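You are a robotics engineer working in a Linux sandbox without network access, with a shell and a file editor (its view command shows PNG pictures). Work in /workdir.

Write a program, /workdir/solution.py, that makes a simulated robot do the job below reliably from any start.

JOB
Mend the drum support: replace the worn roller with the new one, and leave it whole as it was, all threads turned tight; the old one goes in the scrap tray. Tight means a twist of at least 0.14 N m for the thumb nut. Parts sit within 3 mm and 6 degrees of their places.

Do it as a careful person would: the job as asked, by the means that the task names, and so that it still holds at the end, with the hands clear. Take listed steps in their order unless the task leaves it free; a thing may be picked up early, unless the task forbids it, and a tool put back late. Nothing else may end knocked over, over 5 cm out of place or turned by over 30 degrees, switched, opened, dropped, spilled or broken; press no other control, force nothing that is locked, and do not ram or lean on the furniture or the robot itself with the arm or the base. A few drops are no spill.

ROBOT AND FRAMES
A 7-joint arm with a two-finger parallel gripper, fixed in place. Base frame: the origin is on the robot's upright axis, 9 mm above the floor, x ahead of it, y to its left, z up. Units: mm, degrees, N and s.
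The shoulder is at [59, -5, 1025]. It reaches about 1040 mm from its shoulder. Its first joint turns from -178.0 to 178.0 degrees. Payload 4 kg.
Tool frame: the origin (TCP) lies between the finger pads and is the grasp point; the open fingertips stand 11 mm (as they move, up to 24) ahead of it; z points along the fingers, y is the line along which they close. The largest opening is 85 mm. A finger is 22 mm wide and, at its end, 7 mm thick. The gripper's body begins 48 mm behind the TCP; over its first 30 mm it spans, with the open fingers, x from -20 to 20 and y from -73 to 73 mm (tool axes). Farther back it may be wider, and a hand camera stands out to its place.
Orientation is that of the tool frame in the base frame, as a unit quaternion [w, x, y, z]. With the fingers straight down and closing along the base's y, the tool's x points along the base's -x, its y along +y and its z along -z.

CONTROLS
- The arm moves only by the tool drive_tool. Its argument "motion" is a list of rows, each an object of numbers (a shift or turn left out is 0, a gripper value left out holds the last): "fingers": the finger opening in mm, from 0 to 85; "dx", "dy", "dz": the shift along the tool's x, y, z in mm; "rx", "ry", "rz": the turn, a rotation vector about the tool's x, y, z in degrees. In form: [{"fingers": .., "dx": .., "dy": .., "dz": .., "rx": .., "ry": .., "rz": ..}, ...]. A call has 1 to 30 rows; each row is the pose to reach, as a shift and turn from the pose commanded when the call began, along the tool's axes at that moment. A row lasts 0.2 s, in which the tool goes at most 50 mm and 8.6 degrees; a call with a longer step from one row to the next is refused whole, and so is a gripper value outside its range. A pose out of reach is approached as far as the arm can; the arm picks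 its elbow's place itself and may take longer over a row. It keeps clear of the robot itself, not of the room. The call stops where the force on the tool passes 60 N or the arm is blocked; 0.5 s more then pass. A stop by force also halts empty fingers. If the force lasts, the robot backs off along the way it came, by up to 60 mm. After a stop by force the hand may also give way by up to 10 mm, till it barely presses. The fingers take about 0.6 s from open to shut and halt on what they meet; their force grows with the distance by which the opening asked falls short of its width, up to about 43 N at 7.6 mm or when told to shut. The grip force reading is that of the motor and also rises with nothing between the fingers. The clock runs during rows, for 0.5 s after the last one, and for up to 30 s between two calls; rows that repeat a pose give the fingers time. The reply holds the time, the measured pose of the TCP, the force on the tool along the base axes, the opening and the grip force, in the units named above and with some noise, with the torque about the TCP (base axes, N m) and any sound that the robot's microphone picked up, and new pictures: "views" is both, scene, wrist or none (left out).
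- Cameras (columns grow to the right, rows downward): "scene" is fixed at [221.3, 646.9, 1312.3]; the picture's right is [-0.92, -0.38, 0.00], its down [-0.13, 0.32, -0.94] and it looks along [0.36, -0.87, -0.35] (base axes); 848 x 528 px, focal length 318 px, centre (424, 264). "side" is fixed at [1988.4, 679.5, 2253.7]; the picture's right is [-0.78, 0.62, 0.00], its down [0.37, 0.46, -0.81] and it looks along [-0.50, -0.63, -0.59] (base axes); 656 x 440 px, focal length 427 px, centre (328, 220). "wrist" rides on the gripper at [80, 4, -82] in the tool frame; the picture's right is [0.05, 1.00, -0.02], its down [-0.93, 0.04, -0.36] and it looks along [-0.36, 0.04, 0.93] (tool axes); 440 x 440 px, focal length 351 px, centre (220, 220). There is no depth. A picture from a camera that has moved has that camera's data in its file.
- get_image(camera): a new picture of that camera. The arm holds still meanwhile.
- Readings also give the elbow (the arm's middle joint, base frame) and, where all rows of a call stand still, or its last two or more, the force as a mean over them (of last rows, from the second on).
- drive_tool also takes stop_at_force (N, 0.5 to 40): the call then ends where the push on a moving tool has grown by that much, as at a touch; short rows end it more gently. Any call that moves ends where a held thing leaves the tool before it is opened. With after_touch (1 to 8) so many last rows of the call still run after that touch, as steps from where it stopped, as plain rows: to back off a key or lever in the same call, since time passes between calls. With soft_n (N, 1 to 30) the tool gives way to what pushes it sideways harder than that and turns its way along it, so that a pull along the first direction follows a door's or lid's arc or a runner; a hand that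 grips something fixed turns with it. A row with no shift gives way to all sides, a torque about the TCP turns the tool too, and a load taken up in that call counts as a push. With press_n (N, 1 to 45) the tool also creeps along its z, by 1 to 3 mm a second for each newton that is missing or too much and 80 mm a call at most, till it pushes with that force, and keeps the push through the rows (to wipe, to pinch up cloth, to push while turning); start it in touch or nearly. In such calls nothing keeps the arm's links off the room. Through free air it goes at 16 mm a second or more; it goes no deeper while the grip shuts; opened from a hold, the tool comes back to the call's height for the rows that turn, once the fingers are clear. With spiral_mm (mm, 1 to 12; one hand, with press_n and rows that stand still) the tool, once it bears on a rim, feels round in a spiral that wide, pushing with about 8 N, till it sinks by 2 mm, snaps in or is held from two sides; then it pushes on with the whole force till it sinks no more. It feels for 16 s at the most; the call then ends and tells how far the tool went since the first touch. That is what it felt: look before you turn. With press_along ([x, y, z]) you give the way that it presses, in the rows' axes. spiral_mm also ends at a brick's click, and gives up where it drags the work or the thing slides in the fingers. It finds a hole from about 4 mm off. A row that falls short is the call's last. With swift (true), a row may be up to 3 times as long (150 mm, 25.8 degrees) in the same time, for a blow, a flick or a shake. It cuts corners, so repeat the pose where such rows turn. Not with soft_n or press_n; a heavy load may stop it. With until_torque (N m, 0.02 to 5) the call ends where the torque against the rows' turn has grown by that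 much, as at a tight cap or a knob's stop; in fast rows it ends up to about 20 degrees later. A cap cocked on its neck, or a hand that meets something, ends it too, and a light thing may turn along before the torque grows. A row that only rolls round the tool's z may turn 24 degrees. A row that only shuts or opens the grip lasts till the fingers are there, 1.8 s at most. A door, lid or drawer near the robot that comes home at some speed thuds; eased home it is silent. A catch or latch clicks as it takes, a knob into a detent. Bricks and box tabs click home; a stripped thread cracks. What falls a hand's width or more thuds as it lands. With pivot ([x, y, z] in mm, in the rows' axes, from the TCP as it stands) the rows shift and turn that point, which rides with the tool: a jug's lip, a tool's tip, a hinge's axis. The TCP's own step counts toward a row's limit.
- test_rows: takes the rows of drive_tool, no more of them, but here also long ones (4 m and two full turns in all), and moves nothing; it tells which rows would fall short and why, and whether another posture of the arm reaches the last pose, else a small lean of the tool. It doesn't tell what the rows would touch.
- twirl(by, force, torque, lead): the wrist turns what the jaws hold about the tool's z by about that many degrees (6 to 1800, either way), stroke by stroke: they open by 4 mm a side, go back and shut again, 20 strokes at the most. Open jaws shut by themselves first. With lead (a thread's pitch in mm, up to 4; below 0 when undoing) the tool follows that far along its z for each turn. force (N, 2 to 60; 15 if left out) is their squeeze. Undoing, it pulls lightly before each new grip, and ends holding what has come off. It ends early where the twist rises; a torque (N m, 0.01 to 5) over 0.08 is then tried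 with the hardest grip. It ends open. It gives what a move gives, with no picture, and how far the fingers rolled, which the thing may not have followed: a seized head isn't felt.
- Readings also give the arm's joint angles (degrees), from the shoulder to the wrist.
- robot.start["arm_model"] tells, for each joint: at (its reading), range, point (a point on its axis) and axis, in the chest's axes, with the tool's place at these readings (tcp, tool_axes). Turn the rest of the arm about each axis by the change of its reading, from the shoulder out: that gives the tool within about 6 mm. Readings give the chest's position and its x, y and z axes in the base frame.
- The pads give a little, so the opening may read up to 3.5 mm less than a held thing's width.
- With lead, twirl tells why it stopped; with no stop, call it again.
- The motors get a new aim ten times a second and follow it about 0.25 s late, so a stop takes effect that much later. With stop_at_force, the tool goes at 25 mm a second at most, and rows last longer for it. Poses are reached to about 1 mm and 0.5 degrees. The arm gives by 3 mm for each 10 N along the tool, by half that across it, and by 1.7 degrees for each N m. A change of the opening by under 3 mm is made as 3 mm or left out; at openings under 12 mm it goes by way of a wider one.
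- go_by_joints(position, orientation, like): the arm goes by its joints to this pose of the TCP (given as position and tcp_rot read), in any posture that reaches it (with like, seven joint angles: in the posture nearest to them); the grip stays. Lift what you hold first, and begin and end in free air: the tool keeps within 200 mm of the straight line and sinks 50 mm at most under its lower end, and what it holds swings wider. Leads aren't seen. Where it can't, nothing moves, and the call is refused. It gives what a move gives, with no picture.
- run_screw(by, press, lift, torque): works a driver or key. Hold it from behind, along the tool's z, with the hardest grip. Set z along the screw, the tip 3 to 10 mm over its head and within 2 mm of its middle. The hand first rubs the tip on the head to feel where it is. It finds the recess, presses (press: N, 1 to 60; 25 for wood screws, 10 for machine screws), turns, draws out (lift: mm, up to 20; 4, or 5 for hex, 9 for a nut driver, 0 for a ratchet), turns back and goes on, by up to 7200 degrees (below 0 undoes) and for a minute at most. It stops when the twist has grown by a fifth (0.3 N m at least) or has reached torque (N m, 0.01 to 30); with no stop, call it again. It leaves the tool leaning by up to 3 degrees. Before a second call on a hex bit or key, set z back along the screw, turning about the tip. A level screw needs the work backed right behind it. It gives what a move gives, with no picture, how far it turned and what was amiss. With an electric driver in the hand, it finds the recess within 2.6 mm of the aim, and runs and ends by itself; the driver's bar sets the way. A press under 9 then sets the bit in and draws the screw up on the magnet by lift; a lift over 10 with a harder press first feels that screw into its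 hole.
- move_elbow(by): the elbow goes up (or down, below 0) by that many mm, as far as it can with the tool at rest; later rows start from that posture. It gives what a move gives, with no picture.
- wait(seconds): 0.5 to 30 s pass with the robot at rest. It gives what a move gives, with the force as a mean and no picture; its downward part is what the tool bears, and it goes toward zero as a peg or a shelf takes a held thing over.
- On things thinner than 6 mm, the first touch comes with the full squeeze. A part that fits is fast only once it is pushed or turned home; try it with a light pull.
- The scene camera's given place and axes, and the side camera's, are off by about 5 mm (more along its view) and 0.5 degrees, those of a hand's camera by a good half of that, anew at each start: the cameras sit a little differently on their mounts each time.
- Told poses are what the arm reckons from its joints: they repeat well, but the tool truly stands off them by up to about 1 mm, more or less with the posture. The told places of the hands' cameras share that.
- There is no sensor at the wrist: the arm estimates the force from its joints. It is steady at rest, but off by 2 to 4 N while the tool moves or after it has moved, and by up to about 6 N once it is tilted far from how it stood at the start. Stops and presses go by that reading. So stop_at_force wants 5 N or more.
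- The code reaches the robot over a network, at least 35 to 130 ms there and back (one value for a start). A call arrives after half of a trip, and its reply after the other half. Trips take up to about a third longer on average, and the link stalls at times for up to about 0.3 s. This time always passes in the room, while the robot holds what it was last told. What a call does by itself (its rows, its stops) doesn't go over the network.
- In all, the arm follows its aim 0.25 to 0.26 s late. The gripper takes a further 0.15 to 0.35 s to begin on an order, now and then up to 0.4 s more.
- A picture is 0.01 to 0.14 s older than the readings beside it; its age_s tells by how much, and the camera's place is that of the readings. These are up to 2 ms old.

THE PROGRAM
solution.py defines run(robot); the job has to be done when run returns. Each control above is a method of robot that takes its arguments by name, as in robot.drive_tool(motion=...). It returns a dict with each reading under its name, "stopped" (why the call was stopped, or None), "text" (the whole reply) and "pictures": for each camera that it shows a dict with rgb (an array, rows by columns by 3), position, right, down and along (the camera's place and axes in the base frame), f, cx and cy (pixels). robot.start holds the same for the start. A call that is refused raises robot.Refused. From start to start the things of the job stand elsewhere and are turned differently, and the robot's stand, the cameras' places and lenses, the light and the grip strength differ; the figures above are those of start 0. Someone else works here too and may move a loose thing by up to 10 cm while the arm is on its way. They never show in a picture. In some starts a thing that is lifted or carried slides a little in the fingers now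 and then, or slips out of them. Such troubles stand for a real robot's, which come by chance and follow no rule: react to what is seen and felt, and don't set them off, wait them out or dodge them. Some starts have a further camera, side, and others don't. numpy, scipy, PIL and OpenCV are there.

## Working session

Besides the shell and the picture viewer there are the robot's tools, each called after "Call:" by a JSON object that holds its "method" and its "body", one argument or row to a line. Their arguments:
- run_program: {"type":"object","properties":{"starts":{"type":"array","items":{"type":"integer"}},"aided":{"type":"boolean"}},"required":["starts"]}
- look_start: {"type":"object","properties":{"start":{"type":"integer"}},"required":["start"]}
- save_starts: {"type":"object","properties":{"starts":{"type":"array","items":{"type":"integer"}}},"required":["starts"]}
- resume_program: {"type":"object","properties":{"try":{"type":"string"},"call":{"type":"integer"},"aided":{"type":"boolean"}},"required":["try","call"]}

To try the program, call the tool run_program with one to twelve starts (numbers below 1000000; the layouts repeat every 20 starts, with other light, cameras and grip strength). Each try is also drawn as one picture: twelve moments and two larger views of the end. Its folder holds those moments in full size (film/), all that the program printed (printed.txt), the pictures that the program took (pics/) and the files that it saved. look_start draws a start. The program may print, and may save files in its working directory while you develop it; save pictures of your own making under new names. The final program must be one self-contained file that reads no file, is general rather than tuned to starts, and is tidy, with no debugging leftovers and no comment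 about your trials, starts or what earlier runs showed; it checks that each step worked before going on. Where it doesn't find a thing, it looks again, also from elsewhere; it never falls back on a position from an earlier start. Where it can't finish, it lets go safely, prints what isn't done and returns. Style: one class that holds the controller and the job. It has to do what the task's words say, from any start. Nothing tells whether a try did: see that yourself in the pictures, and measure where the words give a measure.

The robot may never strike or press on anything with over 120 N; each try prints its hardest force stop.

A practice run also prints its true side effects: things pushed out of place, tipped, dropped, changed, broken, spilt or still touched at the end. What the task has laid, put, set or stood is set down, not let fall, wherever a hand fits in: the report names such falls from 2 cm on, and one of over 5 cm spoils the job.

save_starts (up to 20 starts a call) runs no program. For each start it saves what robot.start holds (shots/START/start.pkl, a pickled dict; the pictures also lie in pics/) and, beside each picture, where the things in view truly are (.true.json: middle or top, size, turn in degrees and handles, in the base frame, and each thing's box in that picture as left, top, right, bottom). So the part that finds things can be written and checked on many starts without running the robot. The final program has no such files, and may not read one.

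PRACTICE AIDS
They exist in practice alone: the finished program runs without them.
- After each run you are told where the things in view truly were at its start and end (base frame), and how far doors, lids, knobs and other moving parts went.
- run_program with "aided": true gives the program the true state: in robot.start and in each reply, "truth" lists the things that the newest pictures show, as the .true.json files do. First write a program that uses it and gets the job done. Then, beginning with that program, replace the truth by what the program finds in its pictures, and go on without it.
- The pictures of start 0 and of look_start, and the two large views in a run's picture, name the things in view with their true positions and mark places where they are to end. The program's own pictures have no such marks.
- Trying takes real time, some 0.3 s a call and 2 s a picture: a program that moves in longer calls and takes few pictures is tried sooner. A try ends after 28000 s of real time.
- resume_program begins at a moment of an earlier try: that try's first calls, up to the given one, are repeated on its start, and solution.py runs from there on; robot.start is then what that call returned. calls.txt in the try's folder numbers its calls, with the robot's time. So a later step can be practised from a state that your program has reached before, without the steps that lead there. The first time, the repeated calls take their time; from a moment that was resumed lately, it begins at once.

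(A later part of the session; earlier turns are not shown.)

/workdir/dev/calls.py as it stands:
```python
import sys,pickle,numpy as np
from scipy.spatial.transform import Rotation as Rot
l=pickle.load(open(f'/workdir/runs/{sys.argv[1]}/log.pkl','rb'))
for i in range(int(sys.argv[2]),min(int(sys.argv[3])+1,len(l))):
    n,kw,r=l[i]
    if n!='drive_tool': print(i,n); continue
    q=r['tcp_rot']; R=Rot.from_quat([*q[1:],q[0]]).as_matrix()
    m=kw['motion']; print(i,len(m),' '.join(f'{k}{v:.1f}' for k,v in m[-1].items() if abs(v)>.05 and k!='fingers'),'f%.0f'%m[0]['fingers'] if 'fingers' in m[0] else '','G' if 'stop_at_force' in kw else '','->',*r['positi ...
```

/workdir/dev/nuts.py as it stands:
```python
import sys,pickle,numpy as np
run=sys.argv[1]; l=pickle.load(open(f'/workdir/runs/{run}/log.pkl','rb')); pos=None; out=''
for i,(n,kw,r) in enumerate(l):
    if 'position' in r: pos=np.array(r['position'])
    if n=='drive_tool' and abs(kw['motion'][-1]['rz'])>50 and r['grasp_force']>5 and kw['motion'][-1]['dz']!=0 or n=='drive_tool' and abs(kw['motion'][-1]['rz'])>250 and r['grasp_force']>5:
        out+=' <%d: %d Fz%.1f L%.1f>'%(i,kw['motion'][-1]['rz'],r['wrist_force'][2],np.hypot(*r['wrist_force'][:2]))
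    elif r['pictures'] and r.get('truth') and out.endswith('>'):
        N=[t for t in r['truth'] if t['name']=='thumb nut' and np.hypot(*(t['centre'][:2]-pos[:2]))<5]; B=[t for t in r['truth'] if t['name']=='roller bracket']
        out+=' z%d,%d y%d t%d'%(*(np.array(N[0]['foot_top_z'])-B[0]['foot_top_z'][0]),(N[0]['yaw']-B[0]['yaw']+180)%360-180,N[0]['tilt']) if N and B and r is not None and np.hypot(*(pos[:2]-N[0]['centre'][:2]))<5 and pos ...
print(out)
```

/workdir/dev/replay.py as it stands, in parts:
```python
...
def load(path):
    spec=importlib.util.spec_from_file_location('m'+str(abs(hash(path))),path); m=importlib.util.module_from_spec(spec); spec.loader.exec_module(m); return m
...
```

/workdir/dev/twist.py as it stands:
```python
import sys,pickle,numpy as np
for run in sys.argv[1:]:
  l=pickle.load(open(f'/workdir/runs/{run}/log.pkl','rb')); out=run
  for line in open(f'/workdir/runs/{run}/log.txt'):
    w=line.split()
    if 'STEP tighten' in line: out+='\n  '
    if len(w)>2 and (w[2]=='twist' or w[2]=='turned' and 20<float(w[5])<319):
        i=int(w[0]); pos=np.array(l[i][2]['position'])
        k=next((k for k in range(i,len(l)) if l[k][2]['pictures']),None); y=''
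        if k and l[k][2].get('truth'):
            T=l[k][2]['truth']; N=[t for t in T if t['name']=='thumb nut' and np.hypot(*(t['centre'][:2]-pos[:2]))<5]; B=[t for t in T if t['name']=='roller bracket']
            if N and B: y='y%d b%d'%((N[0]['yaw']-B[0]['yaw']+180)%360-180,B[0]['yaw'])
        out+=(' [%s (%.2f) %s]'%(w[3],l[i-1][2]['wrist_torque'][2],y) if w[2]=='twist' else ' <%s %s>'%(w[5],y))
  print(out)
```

```bash
cd /workdir && python dev/nuts.py 011_start34 | tail -3 | cut -c1-1500; python dev/calls.py 011_start34 494 548 20
```

```text
 <235: 64 Fz-1.2 L1.3>
 <349: 300 Fz1.2 L3.2> z65,80 y-96 t0 <356: 300 Fz2.4 L2.4> z64,79 y-36 t0 <363: 300 Fz1.6 L1.9> z63,78 y22 t0 <369: 300 Fz2.3 L3.2> z62,77 y80 t0 <376: 300 Fz0.1 L3.4> z61,76 y136 t0 <382: 300 Fz0.6 L1.5> z60,75 y-165 t0 <390: 300 Fz2.2 L1.0> z59,74 y-104 t0 <398: 300 Fz1.1 L2.2> z58,73 y-44 t0 <405: 219 Fz1.0 L0.7> z58,72 y-153 t0 <439: 300 Fz2.2 L2.4> z65,80 y62 t0 <448: 300 Fz3.3 L2.3> z64,79 y122 t0 <454: 300 Fz2.8 L1.4> z63,78 y-178 t0 <463: 300 Fz3.2 L3.4> z62,77 y-118 t0 <472: 300 Fz1.2 L3.0> z61,76 y-58 t0 <479: 300 Fz4.0 L4.7> z60,75 y1 t0 <485: 300 Fz3.6 L2.4> z59,74 y61 t0 <494: 300 Fz2.7 L3.7> z58,73 y121 t0 <501: 300 Fz1.2 L2.1> z58,72 y5 t0 <508: 300 Fz3.1 L2.4> z58,72 y5 t0 <514: 300 Fz-0.1 L0.8> z58,72 y5 t0 <520: 300 Fz0.0 L0.9> z58,72 y5 t0 <529: 300 Fz2.4 L2.1> z58,72 y4 t0 <535: 300 Fz1.6 L1.2> z58,72 y5 t0 <544: 300 Fz-0.4 L0.5>

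494 14 dz1.8 rz300.0   -> 478.7 259.7 832.8 y-121.7 ln -0.1 -0.2 F -2.0 -3.1 2.7 T -0.02 w 25.2 
495 1  f39  -> 478.8 259.8 832.8 y-121.8 ln -0.1 -0.2 F -0.1 -0.3 0.5 T -0.02 w 39.6 
496 1 dz-0.8 rz-2.2 f39  -> 479.6 260.3 832.9 y-119.3 ln -0.1 -0.2 F -0.1 0.5 0.5 T -0.05 w 39.6 
497 13 rz-297.8   -> 479.9 259.8 833.0 y178.9 ln 0.1 -0.0 F 0.3 0.4 1.3 T -0.11 w 39.6 
498 1    -> 479.2 260.0 832.5 y178.5 ln -0.0 -0.1 F 0.3 1.3 1.2 T -0.06 w 39.6 
499 1 dx0.4 dy1.0   -> 479.1 261.6 833.0 y178.5 ln 0.1 -0.1 F 0.7 1.4 1.3 T -0.04 w 39.6 
500 1  f21  -> 479.1 261.3 832.9 y178.5 ln -0.0 -0.1 F 0.9 1.0 0.7 T -0.04 w 25.2 
501 14 dz1.8 rz300.0   -> 478.7 260.6 831.9 y27.3 ln 0.1 -0.3 F 0.0 -2.1 1.2 T -0.11 w 25.6 stopped in row 8: th
502 1  f39  -> 479.4 261.3 832.0 y27.4 ln 0.1 -0.3 F 0.3 -0.9 1.1 T -0.08 w 38.8 
503 1 dz-0.1 rx0.3 ry0.1 rz-2.0 f39  -> 479.2 261.1 831.8 y29.4 ln -0.0 0.5 F 0.3 -0.6 0.7 T -0.05 w 38.8 
504 7 rz-149.3   -> 479.5 260.6 832.2 y179.0 ln 0.2 0.3 F -0.6 -0.4 1.0 T 0.01 w 38.8 
505 1    -> 479.3 260.6 832.4 y178.7 ln 0.1 0.2 F -0.8 -0.6 1.1 T 0.02 w 38.8 
506 1 dx0.2 dy0.6   -> 478.5 261.2 832.3 y178.7 ln 0.1 0.2 F -0.5 -0.6 0.8 T 0.03 w 38.8 
507 1  f21  -> 478.5 261.2 832.4 y178.9 ln 0.1 0.1 F -2.3 -2.2 1.5 T 0.06 w 25.2 
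508 14 dz1.6 rz300.0   -> 479.4 261.7 831.5 y-120.9 ln -0.1 0.4 F -1.3 -2.0 3.1 T -0.01 w 25.2 
509 1  f39  -> 478.9 261.1 830.8 y-121.5 ln 0.0 0.4 F -0.7 -0.3 0.7 T -0.05 w 39.6 
510 1 dz-1.4 rz-2.3 f39  -> 478.7 261.0 831.3 y-119.2 ln 0.0 0.4 F -1.1 -0.1 0.6 T -0.06 w 39.6 
511 13 rz-297.8   -> 478.2 260.6 831.7 y178.9 ln 0.1 0.2 F 1.5 0.1 0.4 T -0.06 w 39.6 
512 1    -> 478.9 261.4 831.8 y178.9 ln 0.1 0.2 F 1.0 0.0 0.7 T -0.04 w 39.6 
513 1  f21  -> 478.9 261.3 831.7 y178.9 ln 0.1 0.1 F 1.0 -0.2 1.0 T -0.04 w 25.2 
514 14 dz1.7 rz300.0   -> 478.9 261.2 830.5 y147.0 ln -0.2 0.3 F -0.1 -0.8 -0.1 T -0.07 w 25.6 stopped in row 3: th
515 1  f39  -> 478.6 261.7 830.6 y147.0 ln -0.2 0.3 F 0.7 -1.2 -0.3 T 0.05 w 38.8 
516 1 dz-1.3 rx0.2 ry-0.3 rz-2.3 f39  -> 478.9 261.9 831.6 y149.4 ln 0.2 -0.2 F 0.3 -0.5 0.8 T -0.08 w 38.8 
517 2 rz-29.3   -> 479.0 261.6 832.0 y179.0 ln -0.2 -0.1 F 1.2 -1.0 0.1 T -0.09 w 38.8 
518 1    -> 478.8 261.7 832.1 y178.7 ln -0.2 -0.2 F 0.8 -1.0 0.0 T -0.09 w 38.8 
519 1  f21  -> 478.6 261.3 832.2 y178.9 ln -0.1 -0.2 F 0.6 -1.6 2.1 T -0.08 w 25.2 
520 14 dz1.7 rz300.0   -> 478.4 261.6 830.4 y147.8 ln -0.1 -0.1 F 0.8 -0.4 0.0 T 0.12 w 25.6 stopped in row 3: th
521 1  f39  -> 477.7 261.9 830.3 y147.8 ln -0.1 -0.1 F 0.5 -0.8 -0.3 T 0.12 w 38.8 
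522 1 dz-1.4 rx-0.1 ry-0.1 rz-2.3 f39  -> 477.9 261.8 831.6 y150.2 ln -0.1 -0.1 F -0.3 -0.4 -0.9 T 0.06 w 38.8 
523 2 rz-28.5   -> 478.2 261.4 831.8 y178.9 ln -0.1 0.0 F 0.5 0.2 0.5 T -0.1 w 38.8 
524 1    -> 478.2 261.7 831.9 y178.6 ln -0.1 0.0 F 0.6 0.4 0.3 T -0.1 w 38.8 
525 1 dx-0.5 dy-0.2   -> 478.2 261.7 831.9 y178.5 ln -0.1 0.0 F 0.7 0.3 0.4 T -0.09 w 38.8 
526 1 dx-0.3 dy-0.1   -> 478.2 261.7 831.9 y178.5 ln -0.1 0.0 F 0.5 0.5 0.5 T -0.1 w 38.8 
527 1 dx-0.3 dy-0.1   -> 478.9 261.0 832.0 y178.5 ln -0.1 0.0 F 0.6 -0.3 0.5 T -0.05 w 38.8 
528 1  f21  -> 478.9 261.1 832.0 y178.6 ln -0.1 0.0 F 0.4 0.1 0.7 T -0.03 w 25.2 
529 14 dz1.7 rz300.0   -> 479.4 262.2 831.6 y-120.8 ln -0.1 0.1 F 1.8 1.1 2.4 T 0.17 w 25.2 
530 1  f39  -> 479.2 261.5 830.0 y-121.3 ln 0.0 0.2 F 1.5 0.6 -0.9 T 0.04 w 39.6 
531 1 dz-1.7 rz-2.3 f39  -> 479.1 261.1 831.6 y-119.0 ln 0.0 0.2 F 0.2 0.5 -0.7 T -0.12 w 39.6 
532 13 rz-297.7   -> 479.4 261.0 831.5 y178.7 ln 0.0 0.1 F 0.5 -0.1 -0.1 T 0.01 w 39.6 
533 1    -> 479.1 261.2 831.5 y178.7 ln 0.0 0.0 F 0.5 -0.3 -0.1 T 0.01 w 39.6 
534 1  f21  -> 479.1 261.1 831.6 y178.7 ln 0.0 0.0 F 0.6 0.0 0.0 T 0.02 w 25.2 
535 14 dz1.7 rz300.0   -> 479.1 261.3 831.1 y-121.1 ln 0.1 0.2 F -0.4 -1.1 1.6 T 0.21 w 25.2 
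536 1  f39  -> 479.1 261.3 830.2 y-121.1 ln 0.1 0.1 F 0.0 -0.6 0.3 T -0.02 w 39.6 
537 1 dz-1.7 rz-2.3 f39  -> 479.2 261.5 832.2 y-119.1 ln 0.1 0.2 F -0.4 -0.5 -0.1 T 0.0 w 39.6 
538 13 rz-297.7   -> 479.4 261.5 831.7 y178.7 ln -0.2 -0.1 F -0.7 0.6 0.0 T 0.07 w 39.6 
539 1    -> 479.4 261.5 831.8 y178.9 ln -0.1 0.0 F -0.6 0.4 0.1 T 0.06 w 39.6 
540 1 dx0.8 dy0.4   -> 478.5 262.6 831.8 y178.9 ln -0.1 0.0 F -0.7 0.0 0.3 T 0.01 w 39.6 
541 1 dx-0.1 dy-0.3   -> 477.8 261.8 831.6 y178.9 ln -0.2 0.0 F -1.2 0.2 0.4 T 0.01 w 39.6 
542 1 dx-0.3   -> 477.9 261.5 831.9 y178.9 ln -0.1 0.0 F -1.0 0.5 0.5 T 0.03 w 39.6 
543 1  f21  -> 478.4 261.7 832.0 y178.9 ln -0.2 0.0 F -1.1 0.7 0.3 T 0.07 w 25.2 
544 14 dz1.6 rz300.0   -> 479.3 261.5 829.9 y-121.3 ln 0.1 -0.1 F 0.5 0.2 -0.4 T -0.01 w 25.6 
545 1  f39  -> 479.4 261.6 830.1 y-121.3 ln 0.1 -0.1 F 0.3 0.5 -0.5 T -0.07 w 39.6 
546 1 dz-1.6 rz-2.3 f39  -> 478.6 261.4 831.9 y-119.1 ln 0.1 -0.1 F 0.8 -0.5 0.1 T -0.01 w 39.6 
547 13 rz-297.7   -> 479.2 261.8 832.0 y179.1 ln 0.1 0.1 F 0.2 -0.2 -0.9 T -0.01 w 39.6 
548 1    -> 478.9 261.9 831.6 y178.9 ln 0.1 -0.0 F 0.1 0.1 -0.3 T 0.01 w 39.6 
```

```bash
cd /workdir && python dev/twist.py 011_start21 011_start26 011_start28 011_start29 011_start30 011_start31 011_start33 011_start34; for s in 21 26 28 29 30 31 33 34; do echo "== $s"; grep -B4 -A1 ' twist' runs/011_start$s/log.txt | grep bracket | cut -c1-100; grep -e calibrated -e 'touch error' runs/011_start$s/log.txt; done
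```

```text
011_start21
   <300.00 y169 b-88> <300.00 y-134 b-88> <300.00 y-78 b-88> <300.00 y-18 b-88> <300.00 y42 b-88> <300.00 y102 b-88> <300.00 y162 b-88> <300.00 y-138 b-88> <285.09 y14 b-88> [0.38 (0.01) y14 b-88]
   <300.00 y-120 b-88> <300.00 y-60 b-88> <300.00 y0 b-88> <300.00 y60 b-88> <300.00 y120 b-88> <300.00 y-180 b-88> <300.00 y-119 b-88> <300.00 y-59 b-88> <300.00 y85 b-88> <219.67 y84 b-88> [0.49 (0.36) ]
011_start26
   <300.00 y-93 b-51> <300.00 y-36 b-51> <300.00 y24 b-51> <300.00 y83 b-51> <300.00 y144 b-51> <300.00 y-156 b-51> <300.00 y-72 b-51> <171.11 y-72 b-51> [0.39 (0.46) y-73 b-51]
   <300.00 y-111 b-51> <300.00 y-50 b-51> <300.00 y11 b-51> <300.00 y71 b-51> <300.00 y131 b-51> <300.00 y-168 b-51> <300.00 y-96 b-51> <247.94 y-95 b-52> [0.10 (0.17) ] [0.51 (0.55) ]
011_start28
   <300.00 y75 b-42> <300.00 y135 b-42> <300.00 y-164 b-42> <300.00 y-103 b-42> <300.00 y-41 b-42> <300.00 y34 b-41> <132.55 y35 b-42> [0.22 (0.10) y34 b-41] [-0.04 (0.04) y34 b-41] [0.40 (0.24) y34 b-41]
   <300.00 y48 b-41> <300.00 y108 b-41> <300.00 y168 b-41> <300.00 y-132 b-41> <300.00 y-72 b-41> <300.00 y9 b-41> <240.17 y9 b-41> [0.33 (0.36) ]
011_start29
   <300.00 y-71 b-64> <300.00 y-12 b-64> <300.00 y48 b-64> <300.00 y109 b-64> <300.00 y168 b-64> <300.00 y-132 b-64> <155.72 y73 b-64> [0.12 (0.13) y48 b-64] [0.18 (0.13) y48 b-64] [0.33 (0.25) y48 b-64]
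   <300.00 y149 b-64> <300.00 y-144 b-64> <300.00 y-84 b-64> <300.00 y-23 b-64> <300.00 y37 b-64> <300.00 y97 b-64> <300.00 y-94 b-64> <190.33 y-94 b-64> [0.20 (0.08) ] [0.27 (0.29) ]
011_start30
   <300.00 y95 b8> <300.00 y160 b8> <300.00 y-134 b8> <300.00 y-73 b8> <300.00 y-13 b8> <300.00 y48 b8> <300.00 y107 b8> <300.00 y167 b8> <279.00 y70 b8> [0.44 (0.48) y71 b8]
   <300.00 y42 b8> <300.00 y99 b8> <300.00 y157 b8> <300.00 y-143 b8> <300.00 y-83 b8> <300.00 y-24 b8> <300.00 y36 b8> <300.00 y97 b7> <172.56 y19 b7> [0.18 (0.21) ] [0.41 (0.41) ]
011_start31
   <300.00 y-65 b-58> <300.00 y-8 b-57> <300.00 y53 b-58> <300.00 y111 b-57> <300.00 y171 b-57> <300.00 y-129 b-57> <300.00 y-31 b-57> <100.00 y-31 b-57> [0.22 (0.06) y-31 b-57] [0.20 (0.05) y-31 b-57]
   <300.00 y152 b-57> <300.00 y-142 b-58> <300.00 y-82 b-58> <300.00 y-22 b-58> <300.00 y38 b-58> <300.00 y99 b-58> <300.00 y-176 b-58> <111.41 y-176 b-58> [0.51 (0.32) ]
011_start33
   <300.00 y-38 b-46> <300.00 y23 b-46> <300.00 y83 b-46> <300.00 y143 b-46> <300.00 y-156 b-46> <300.00 y-96 b-46> <199.57 y163 b-46> [0.22 (0.25) y163 b-46] [0.29 (0.31) y163 b-46]
   <300.00 y8 b-46> <300.00 y71 b-46> <300.00 y132 b-46> <300.00 y-168 b-46> <300.00 y-108 b-46> <300.00 y-48 b-46> <283.50 y-149 b-46> [0.13 (0.27) ] [0.33 (0.42) ]
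011_start34
   <300.00 y-96 b-46> <300.00 y-36 b-47> <300.00 y22 b-47> <300.00 y80 b-47> <300.00 y136 b-47> <300.00 y-165 b-47> <300.00 y-104 b-48> <300.00 y-44 b-48> <219.81 y-153 b-49> [0.17 (0.18) y-153 b-49] [0.36 (0.23) y-153 b-49]
   <300.00 y62 b-49> <300.00 y122 b-48> <300.00 y-178 b-48> <300.00 y-118 b-48> <300.00 y-58 b-48> <300.00 y1 b-48> <300.00 y61 b-48> <300.00 y121 b-48> <300.00 y5 b-48> <300.00 y5 b-48> <300.00 y5 b-48> <300.00 y5 b-48> <300.00 y4 b-48> <300.00 y5 b-48> <300.00 >
== 21
414 t686   bracket [ 0.28 -0.15  0.    0.01  0.02] [0.02] [0.98]
494 t842   bracket [-0.09 -0.04 -0.   -0.01  0.    0.29] [0.   0.47] [0.99]
502 t857   bracket [-0.17  0.57 -0.   -0.18  0.    0.46] [0.   0.46] [0.99]
22 t41  calibrated [  -1.06   -0.75   -0.72   -0.12    0.08    0.02  404.39 -316.69  737.14  -87.69    0.96    2.82    0.24] [0.99 0.99 0.96 0.98 0.97 0.99]
26 t49  touch error -2.65 [0.0, 0.0, 1.3]
== 26
367 t597   bracket [ 0.11  0.14  0.    0.02 -0.01] [0.3] [0.99]
373 t610   bracket [ 0.03 -0.11  0.   -0.08  0.42] [0.42] [0.98]
440 t738   bracket [0.06 0.07 0.   0.01 0.   0.06] [0.38 0.55] [0.99]
446 t755   bracket [-0.37 -0.12  0.   -0.18  0.    0.69] [0.38 0.69] [0.99]
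16 t24  calibrated [ -1.39   0.11   0.25   0.13  -0.24  -0.37 470.56 406.75 741.15 -50.95   0.94   1.79   1.92] [0.98 0.97 0.96 0.96 0.99 0.99]
20 t32  touch error -3.72 [-1.1, 0.7, 3.7]
== 28
327 t564   bracket [-0.72 -0.28 -0.    0.15 -0.  ] [0.17] [0.97]
335 t577   bracket [-0.27 -0.03 -0.   -0.03  0.28] [0.28] [0.97]
408 t717   bracket [-0.21  0.07 -0.    0.05  0.19  0.56] [-0.5   0.56] [1.]
17 t25  calibrated [  3.03   0.54   0.57  -0.1    0.2    0.   515.45 259.75 755.25 -41.76   0.95   0.43   0.04] [0.98 0.99 0.98 0.99 0.99 0.99]
21 t35  touch error -3.41 [0.1, 0.0, 0.0]
== 29
357 t618   bracket [ 0.01  0.2  -0.    0.02 -0.08] [0.25] [0.91]
364 t628   bracket [-0.1   0.22 -0.   -0.03 -0.3 ] [-0.3] [0.9]
449 t778   bracket [ 0.3   0.16  0.   -0.12  0.    0.25] [0.   0.25] [0.9]
20 t32  calibrated [ -0.37  -0.6   -0.01   0.11   0.07   0.09 582.81 251.61 737.7  -63.18   0.94   0.92   0.54] [0.99 0.98 0.97 0.98 0.97 0.99]
24 t41  touch error -4.54 [-1.3, 0.5, 0.6]
== 30
394 t639   bracket [ 0.25  0.12  0.   -0.03  0.07] [0.66] [0.93]
403 t654   bracket [-0.17 -0.31  0.   -0.03  0.05] [0.05] [0.93]
479 t798   bracket [-0.07 -0.04 -0.   -0.04  0.   -0.17] [0.01 0.31] [0.95]
488 t812   bracket [-0.04 -0.35 -0.   -0.04  0.    0.1 ] [0.01 0.1 ] [0.92]
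18 t24  calibrated [  0.04   3.81   2.91   0.04  -0.12  -0.28 243.4  512.72 739.26   6.09   0.96   1.44   1.46] [0.97 0.95 0.91 0.96 0.98 0.99]
22 t34  touch error -4.18 [-0.4, 1.3, 1.6]
== 31
357 t616   bracket [ 0.16  0.18 -0.   -0.03  0.01] [0.01] [0.97]
363 t626   bracket [-0.31  0.07 -0.   -0.05  0.25] [0.25] [0.98]
450 t776   bracket [ 0.02 -0.15 -0.    0.02  0.    0.22] [0.17 0.22] [0.98]
17 t25  calibrated [  1.17   0.07  -0.14  -0.07   0.23   0.18 487.44 302.91 731.59 -58.1    0.97   0.14   1.62] [0.96 0.97 0.96 0.98 0.95 0.98]
21 t34  touch error 2.18 [-3.7, -0.4, 0.6]
== 33
336 t581   bracket [-0.09  0.3  -0.   -0.08  0.04] [0.39] [0.98]
342 t593   bracket [ 0.   -0.02 -0.   -0.    0.11] [0.11] [0.98]
403 t706   bracket [ 0.18  0.27 -0.   -0.01  0.    0.02] [-0.79  0.66] [0.99]
410 t723   bracket [-0.58  0.08 -0.   -0.15  0.    0.32] [-0.79  0.32] [0.99]
18 t27  calibrated [  0.07  -4.02  -1.72   0.    -0.18   0.32 568.37 170.06 743.65 -46.05   0.94   1.16   0.21] [0.97 0.96 0.98 0.98 0.99 0.99]
22 t35  touch error 2.25 [-0.5, -1.5, 1.0]
== 34
409 t645   bracket [ 0.4   1.   -0.   -0.9  -0.08] [-0.08] [0.97]
17 t23  calibrated [ -2.72   0.31   0.34  -0.09   0.06   0.12 434.5  303.   746.87 -47.67   0.93   0.42   2.71] [0.99 0.98 0.98 0.98 0.99 0.99]
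21 t31  touch error -0.91 [-0.8, -1.1, 0.6]
```

```bash
cd /workdir && python dev/calls.py 011_start22 20 28; python dev/calls.py 011_start24 204 211;python dev/calls.py 011_start27 208 211; python dev/calls.py 011_start32 27 30; python - <<'E'
import pickle,numpy as np
np.set_printoptions(precision=2,suppress=True,linewidth=200)
for r in ('22','24','27','32'):
    l=pickle.load(open(f'/workdir/runs/011_start{r}/log.pkl','rb'))
    m=l[0][2]['arm_model']
    if r=='22': print(m)
    print(l[0][2]['chest position'], l[-1][2]['joint angles'], l[-1][2]['position'], l[-1][2]['elbow'])
E
```

```text
20 28 dz28.0  G -> 616.5 173.1 846.5 y-35.3 ln -0.0 -0.1 F -0.9 -1.7 2.6 T 0.01 w 0.0 stopped in r
21 2 dy0.1 dz-41.0 rx0.1   -> 617.0 173.4 887.7 y-35.3 ln -0.0 -0.1 F -1.5 0.1 -0.6 T -0.02 w 0.0 
22 6 dx167.6 dy26.6 dz-155.0 rz48.0 f85  -> 725.1 66.7 1025.2 y-78.2 ln 0.3 0.2 F -0.9 -1.8 0.5 T -0.01 w 85.2 
23 move_elbow
24 1 dx14.4 dy-10.3 dz-17.3 rx-0.3 ry0.1 rz6.9 f85  -> 724.8 65.0 1027.7 y-79.0 ln 0.4 0.1 F -0.5 -1.0 1.5 T 0.01 w 85.2 
25 move_elbow
26 1 dx12.7 dy-11.1 dz-14.8 rx-0.4 ry0.1 rz6.5 f85  -> 725.3 63.3 1028.3 y-79.9 ln 0.5 0.0 F 0.6 -0.4 -0.1 T 0.0 w 85.2 
27 move_elbow
28 1 dx10.8 dy-11.1 dz-14.1 rx-0.5 rz6.2 f85  -> 726.3 62.6 1029.3 y-80.7 ln 0.7 0.1 F 0.0 -0.5 0.4 T -0.04 w 85.2 
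204 1 dz-27.4   -> 481.0 279.7 882.5 y133.8 ln -0.2 0.2 F 1.0 0.4 -2.0 T -0.12 w 53.9 
205 10 dx-314.8 dy38.6 dz-155.0 rz72.6   -> 718.0 88.8 1029.3 y64.1 ln -0.0 -0.2 F 0.7 0.5 -0.6 T -0.03 w 53.9 
206 move_elbow
207 1 dx-4.2 dy11.8 dz-7.5 ry0.2 rz4.9   -> 718.6 86.7 1031.1 y63.1 ln 0.1 -0.1 F 0.9 0.0 -1.6 T -0.03 w 53.9 
208 move_elbow
209 1 dx-2.4 dy10.4 dz-5.7 rx0.1 ry0.1 rz4.4   -> 719.7 85.0 1031.9 y62.7 ln 0.3 -0.1 F 0.3 -0.2 -1.4 T -0.05 w 53.9 
210 move_elbow
211 1 dx-1.3 dy8.7 dz-4.9 rx0.3 ry-0.1 rz4.0   -> 719.7 84.5 1032.1 y61.8 ln 0.4 -0.2 F 0.8 0.0 -1.4 T -0.07 w 53.9 
208 1 dz-27.0   -> 495.8 167.2 884.8 y138.7 ln 0.1 -0.0 F -0.9 0.5 -1.6 T 0.04 w 54.4 
209 9 dx-302.9 dy19.9 dz-155.0 rz70.2   -> 724.1 -8.5 1031.7 y72.0 ln 0.3 -0.1 F -0.3 -0.3 -0.5 T 0.19 w 54.4 
210 move_elbow
211 1 dx-3.5 dy16.2 dz-7.5 rx0.3 ry-0.1 rz5.6   -> 724.3 -8.5 1032.0 y71.4 ln 0.2 -0.0 F -1.1 0.5 -0.7 T 0.03 w 54.4 
27 1 dx0.1 dz-37.7 rx-0.1 ry-0.2   -> 583.5 337.1 883.8 y-34.7 ln -0.3 -0.0 F -0.6 1.1 -0.8 T 0.07 w 0.0 
28 7 dx174.3 dy31.7 dz-155.0 rz49.1 f85  -> 691.1 228.1 1016.6 y-77.2 ln -0.0 0.2 F 0.0 1.2 1.1 T 0.07 w 85.2 
29 move_elbow
30 2 dx19.8 dy-13.9 dz-22.7 ry0.2 rz8.6 f85  -> 692.0 226.1 1019.4 y-78.3 ln 0.3 0.4 F 0.1 1.2 0.1 T 0.06 w 85.2 
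{'at': [37.78, 10.49, -6.71, 83.6, 1.23, 86.02, 135.54], 'range': [[-175.0, 175.0], [-126.0, 126.0], [-175.0, 175.0], [2.0, 145.0], [-175.0, 175.0], [-117.0, 117.0], [-175.0, 175.0]], 'point': [[60.0, 0.0, -128.4], [63.3, -4.2, 0.0], [97.5, 14.2, 206.9], [123.3, 42.2, 413.9], [267.2, 192.4, 399.4], [342.5, 266.5, 392.0], [342.3, 266.5, 224.5]], 'axis': [[0.0, 0.0, 1.0], [-0.6126, 0.7904, 0.0], [-0.1438, -0.1115, -0.9833], [-0.6993, 0.7145, 0.0213], [-0.7119, -0.6988, 0.07], [-0.7005, 0.7136, -0.0002], [0.0004, 0.0006, 1.0]], 'slides': [False, False, False, False, False, False, False], 'tcp': [342.2, 266.5, 82.5], 'tool_axes': [[-1.0, -0.0002, 0.0004], [-0.0002, 1.0, -0.0006], [-0.0004, -0.0006, -1.0]]}
[-0.0, -0.1, 1024.9] [7.0, 63.5, 76.3, 2.0, -75.5, 115.2, -85.6] [726.3, 62.7, 1029.3] [438.0, 36.0, 1207.1]
[-0.1, 0.1, 1024.6] [29.3, 46.6, -57.3, 72.0, 38.4, 80.7, 50.7] [358.4, 450.3, 961.8] [326.9, 140.9, 1318.0]
[-0.0, -0.2, 1024.7] [7.6, 35.4, -58.8, 91.2, 31.9, 71.4, 36.5] [387.7, 309.2, 964.8] [298.1, 22.9, 1371.0]
[0.1, 0.0, 1024.8] [20.6, 64.1, 70.0, 1.8, -69.4, 114.6, -98.8] [694.1, 221.5, 1022.8] [419.9, 125.0, 1204.0]
```

```bash
cd /workdir && grep -v -e candidate runs/011_start26/log.txt | awk '$1>=205 && $1<=262' | cut -c1-170; python dev/calls.py 011_start26 217 222 40
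```

```text
206 t344  set down ('worn roller', 1) -0.42 [-0.3, 0.4, 1.9]
210 t350   tray [675.9  177.19 737.43] [106.04 106.04] 15.95 True
210 t350   spot worn roller [673.76 177.06 738.56] 0.00 0.95 1.00
210 t350    tint worn roller 0.08
210 t350   spot worn roller [711.41 156.86 740.18] 0.00 0.33 1.00
210 t350   spot worn roller [654.58 138.98 741.01] 0.00 0.31 1.00
210 t350   spot worn roller [693.03 215.79 741.96] 0.00 0.40 1.00
210 t350   spot worn roller [639.81 201.68 740.55] 0.00 0.44 1.00
210 t350   spot worn roller [674.42 191.79 741.58] 0.00 0.38 1.00
210 t350 STEP fit the new roller
212 t354   spot new roller [319.24 533.27 736.92] 0.00 1.00 1.00
212 t354    tint new roller -0.01
212 t354   spot new roller [318.12 547.27 736.45] 0.00 0.28 1.00
212 t354   spot new roller [309.69 524.77 737.35] 0.00 0.22 1.00
212 t354   spot new roller [306.67 540.22 736.18] 0.00 0.21 1.00
212 t354   spot new roller [368.77 511.62 737.34] 0.00 0.13 1.00
215 t357  pick ('new roller', 1) [319.38 533.24 737.1 ] -0.33 0.00 0.99
218 t362  grasp ('new roller', 1) -0.24
218 t362   in hand before [-0.05 -0.33 23.77]
219 t363   in hand [ 0.02 -0.16 23.77] 59.75 0.90
220 !! stopped in row 3: the held thing left the tool; the commanded pose is now the measured one []
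221 t365  LOST ('new roller', 1) 0.00
224 t368   spot new roller [318.66 533.49 736.86] 0.00 1.00 1.00
224 t368    tint new roller -0.01
224 t368   spot new roller [317.6  546.99 736.41] 0.00 0.23 1.00
224 t368   spot new roller [310.39 523.41 738.59] 0.00 0.27 1.00
224 t368   spot new roller [367.79 511.71 737.35] 0.00 0.09 1.00
224 t368   spot new roller [305.46 539.94 737.84] 0.00 0.19 1.00
227 t372  pick ('new roller', 1) [318.89 533.47 737.31] -0.12 0.00 1.00
230 t377  grasp ('new roller', 1) -1.14
230 t377   in hand before [ 0.1   0.05 24.87]
231 t377   in hand [-0.07  0.19 24.87] 60.26 0.89
236 t383   bracket [-0.01 -0.03 -0.    0.12] [] [1.]
236 t383   in hand now [-0.45  0.21 -0.  ] 0.00 0.28
237 t384   free spot ('new roller', 1) [326.6  614.73 737.43] 159.44 27.55
241 t390  set down ('new roller', 1) 6.26 [-1.1, 1.1, 3.1]
245 t396   spot new roller [326.49 614.66 736.96] 0.00 1.00 1.00
245 t396    tint new roller -0.00
245 t396   spot new roller [320.36 627.88 737.58] 0.00 0.25 1.00
245 t396   spot new roller [335.86 605.94 737.38] 0.00 0.27 1.00
245 t396   spot new roller [318.32 658.05 738.78] 0.00 0.17 1.00
245 t396   spot new roller [312.06 608.81 736.27] 0.00 0.23 1.00
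248 t399  pick ('new roller', 1) [326.44 614.62 737.75] 0.32 180.00 1.00
251 t404  grasp ('new roller', 1) -1.14
251 t404   in hand before [-0.3  -0.07 24.57]
252 t404   in hand [-0.54  0.32 24.57] -20.73 0.92
256 t410   bracket [-0.03  0.11 -0.   -0.03] [] [0.98]
256 t410   in hand now [-0.18 -0.2   0.  ] 0.00 0.88
260 t419  lower ('new roller', 1) [0. 0.] rise -0.11 0 [-0.18 -0.1 ] [0.4, 1.9, 2.9]
217 9 dz43.4  G -> 319.8 533.2 760.8 y59.7 ln -0.2 0.0 F -0.7 2.6 1.2 T 0.22 w 66.4 
218 1  f0  -> 319.8 533.2 761.2 y59.7 ln -0.1 0.1 F -0.4 2.8 1.1 T 0.15 w 52.4 
219 1    -> 319.8 533.2 761.2 y59.7 ln -0.1 0.1 F -0.3 2.8 1.2 T 0.15 w 52.4 
220 3 dz-110.4   -> 319.4 533.1 871.4 y59.8 ln 0.1 -0.1 F -0.2 1.1 0.9 T 0.03 w 0.0 stopped in row 3: the held thing left th
221 1 dx0.3 dy-0.1 dz-1.0 rx0.1 ry0.1 rz-0.2   -> 319.3 532.8 872.7 y59.8 ln 0.1 -0.1 F 0.4 1.1 0.8 T 0.04 w 0.0 
222 1  f66  -> 319.2 532.9 872.7 y59.8 ln 0.1 -0.1 F 0.3 1.1 0.8 T 0.03 w 66.1 
```

```bash
cd /workdir && cat > dev/noise.py <<'E'
import pickle,numpy as np,glob,sys
np.set_printoptions(precision=2,suppress=True,linewidth=200)
for run in sorted(glob.glob('/workdir/runs/%s_start*'%sys.argv[1])):
    l=pickle.load(open(run+'/log.pkl','rb')); d=[];f=[];e=[]
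    for i in range(2,len(l)-1):
        n,kw,r=l[i]
        if n!='drive_tool' or l[i+1][0]!='drive_tool': continue
        m=kw['motion'][-1]; m2=l[i+1][1]['motion'][0]
        if m['rz']<-100 and r['grasp_force']>5 and 'until_torque' in kw and m2.get('fingers',0)>30: d.append(r['wrist_torque'][2]-l[i+1][2]['wrist_torque'][2])
        if m['rz']>100 and r['grasp_force']>5 and 'until_torque' in kw and m2.get('fingers',0)>30: e.append(r['wrist_torque'][2]-l[i+1][2]['wrist_torque'][2])
        if abs(m['rz'])>100 and r['gripper_width']>33 and 'views' in l[i+1][1]: f.append(r['wrist_torque'][2]-l[i+1][2]['wrist_torque'][2])
    if d: print(run[-2:],'undo',np.array(d),'idle sd %.3f max %.2f'%(np.std(f),np.abs(f).max()),'\n    on',np.array(e))
E
python dev/noise.py 011
python - <<'E'
import json,glob,numpy as np
for s in range(20):
    T={}
    for f in glob.glob(f'/workdir/shots/{s}/pics/*.true.json'):
        j=json.load(open(f)); j=j if isinstance(j,list) else j.get('things',j)
        for t in j: T.setdefault(t['name'],[]).append(t)
    if s==0: print(list(T)); print(T['thumb nut'][0])
    def d(n):
        k=[k for k in T if n in k]
        return max([np.hypot((t.get('centre') or t.get('middle') or t.get('top'))[0]-60,(t.get('centre') or t.get('middle') or t.get('top'))[1]) for kk in k for t in T[kk]]+[0])
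    print(s,'%d %d %d;'%(d('thumb nut'),d('new'),d('tray')),end=' ')
E
grep -h ' tint ' runs/01[01]_*/log.txt | awk '{k=$4; if($4=="new"||$4=="worn")v=$6; else v=$5; if(!(k in lo)||v<lo[k])lo[k]=v; if(!(k in hi)||v>hi[k])hi[k]=v} END{for(k in lo)print k,lo[k],hi[k]}'
```

```text
21 undo [ 0.01  0.03 -0.1   0.05  0.07] idle sd 0.083 max 0.24 
    on [ 0.02  0.05  0.04 -0.02 -0.05  0.13 -0.18 -0.11 -0.09  0.22  0.07 -0.01 -0.09 -0.01 -0.26 -0.17  0.13 -0.12  0.31]
24 undo [ 0.02  0.04 -0.01  0.01 -0.02  0.02  0.04  0.01] idle sd 0.022 max 0.06 
    on []
26 undo [ 0.   -0.01  0.01  0.02] idle sd 0.057 max 0.18 
    on [ 0.02  0.01 -0.03 -0.04 -0.06  0.02  0.12  0.06 -0.08 -0.02 -0.03  0.01 -0.01 -0.02  0.18  0.12]
27 undo [-0.03 -0.07  0.02  0.04 -0.01] idle sd 0.040 max 0.07 
    on []
28 undo [-0.07  0.02  0.03 -0.06 -0.03  0.03  0.03  0.1 ] idle sd 0.031 max 0.07 
    on [-0.02  0.17 -0.01  0.06 -0.05  0.25  0.12  0.02 -0.11 -0.01 -0.03  0.01  0.09  0.11]
29 undo [ 0.02 -0.06  0.03  0.05 -0.1   0.06] idle sd 0.033 max 0.08 
    on [ 0.02  0.07  0.08  0.07  0.02  0.09 -0.02 -0.06  0.02 -0.05  0.1   0.11 -0.08 -0.02  0.12]
30 undo [-0.01 -0.01 -0.03  0.01  0.08] idle sd 0.029 max 0.07 
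    on [ 0.01 -0.09 -0.08  0.02  0.06  0.04  0.02  0.03  0.18 -0.02  0.    0.05  0.03  0.05 -0.03 -0.04 -0.14  0.11]
31 undo [ 0.02  0.05  0.02 -0.02 -0.02 -0.01] idle sd 0.012 max 0.03 
    on [-0.03  0.01 -0.03  0.   -0.01 -0.01  0.15  0.    0.    0.02 -0.01 -0.01  0.02  0.06 -0.03]
33 undo [-0.01  0.01  0.02 -0.04  0.01 -0.05  0.02] idle sd 0.014 max 0.03 
    on [-0.02  0.   -0.01 -0.02 -0.06  0.02  0.21 -0.03  0.   -0.12 -0.01 -0.03 -0.09  0.17]
34 undo [ 0.08  0.06  0.1  -0.01  0.09] idle sd 0.024 max 0.06 
    on [-0.05  0.    0.   -0.05  0.05  0.   -0.03  0.04 -0.04 -0.07  0.01 -0.09  0.    0.01  0.05  0.01  0.   -0.03  0.04 -0.12  0.    0.13  0.23  0.06]
['roller bracket', 'new roller', 'keeper bar', 'thumb nut', 'worn roller', 'scrap', 'scrap tray']
{'name': 'thumb nut', 'centre': [489.0, 230.0, 803.0], 'size': [28.0, 28.0, 16.0], 'yaw': -56.0, 'tilt': 0, 'foot_top_z': [795.0, 811.0]}
0 519 634 671; 1 517 517 0; 2 625 625 0; 3 555 543 0; 4 546 546 0; 5 470 486 570; 6 588 593 0; 7 542 561 0; 8 549 570 0; 9 584 602 664; 10 576 586 0; 11 531 552 600; 12 652 652 0; 13 567 567 0; 14 490 500 0; 15 536 539 645; 16 485 504 589; 17 530 556 643; 18 524 563 0; 19 630 630 0; spacer -0.30 -0.18
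nut 0.31 0.42
new -0.03 0.03
worn 0.08 0.13
bar -0.02 0.03
```

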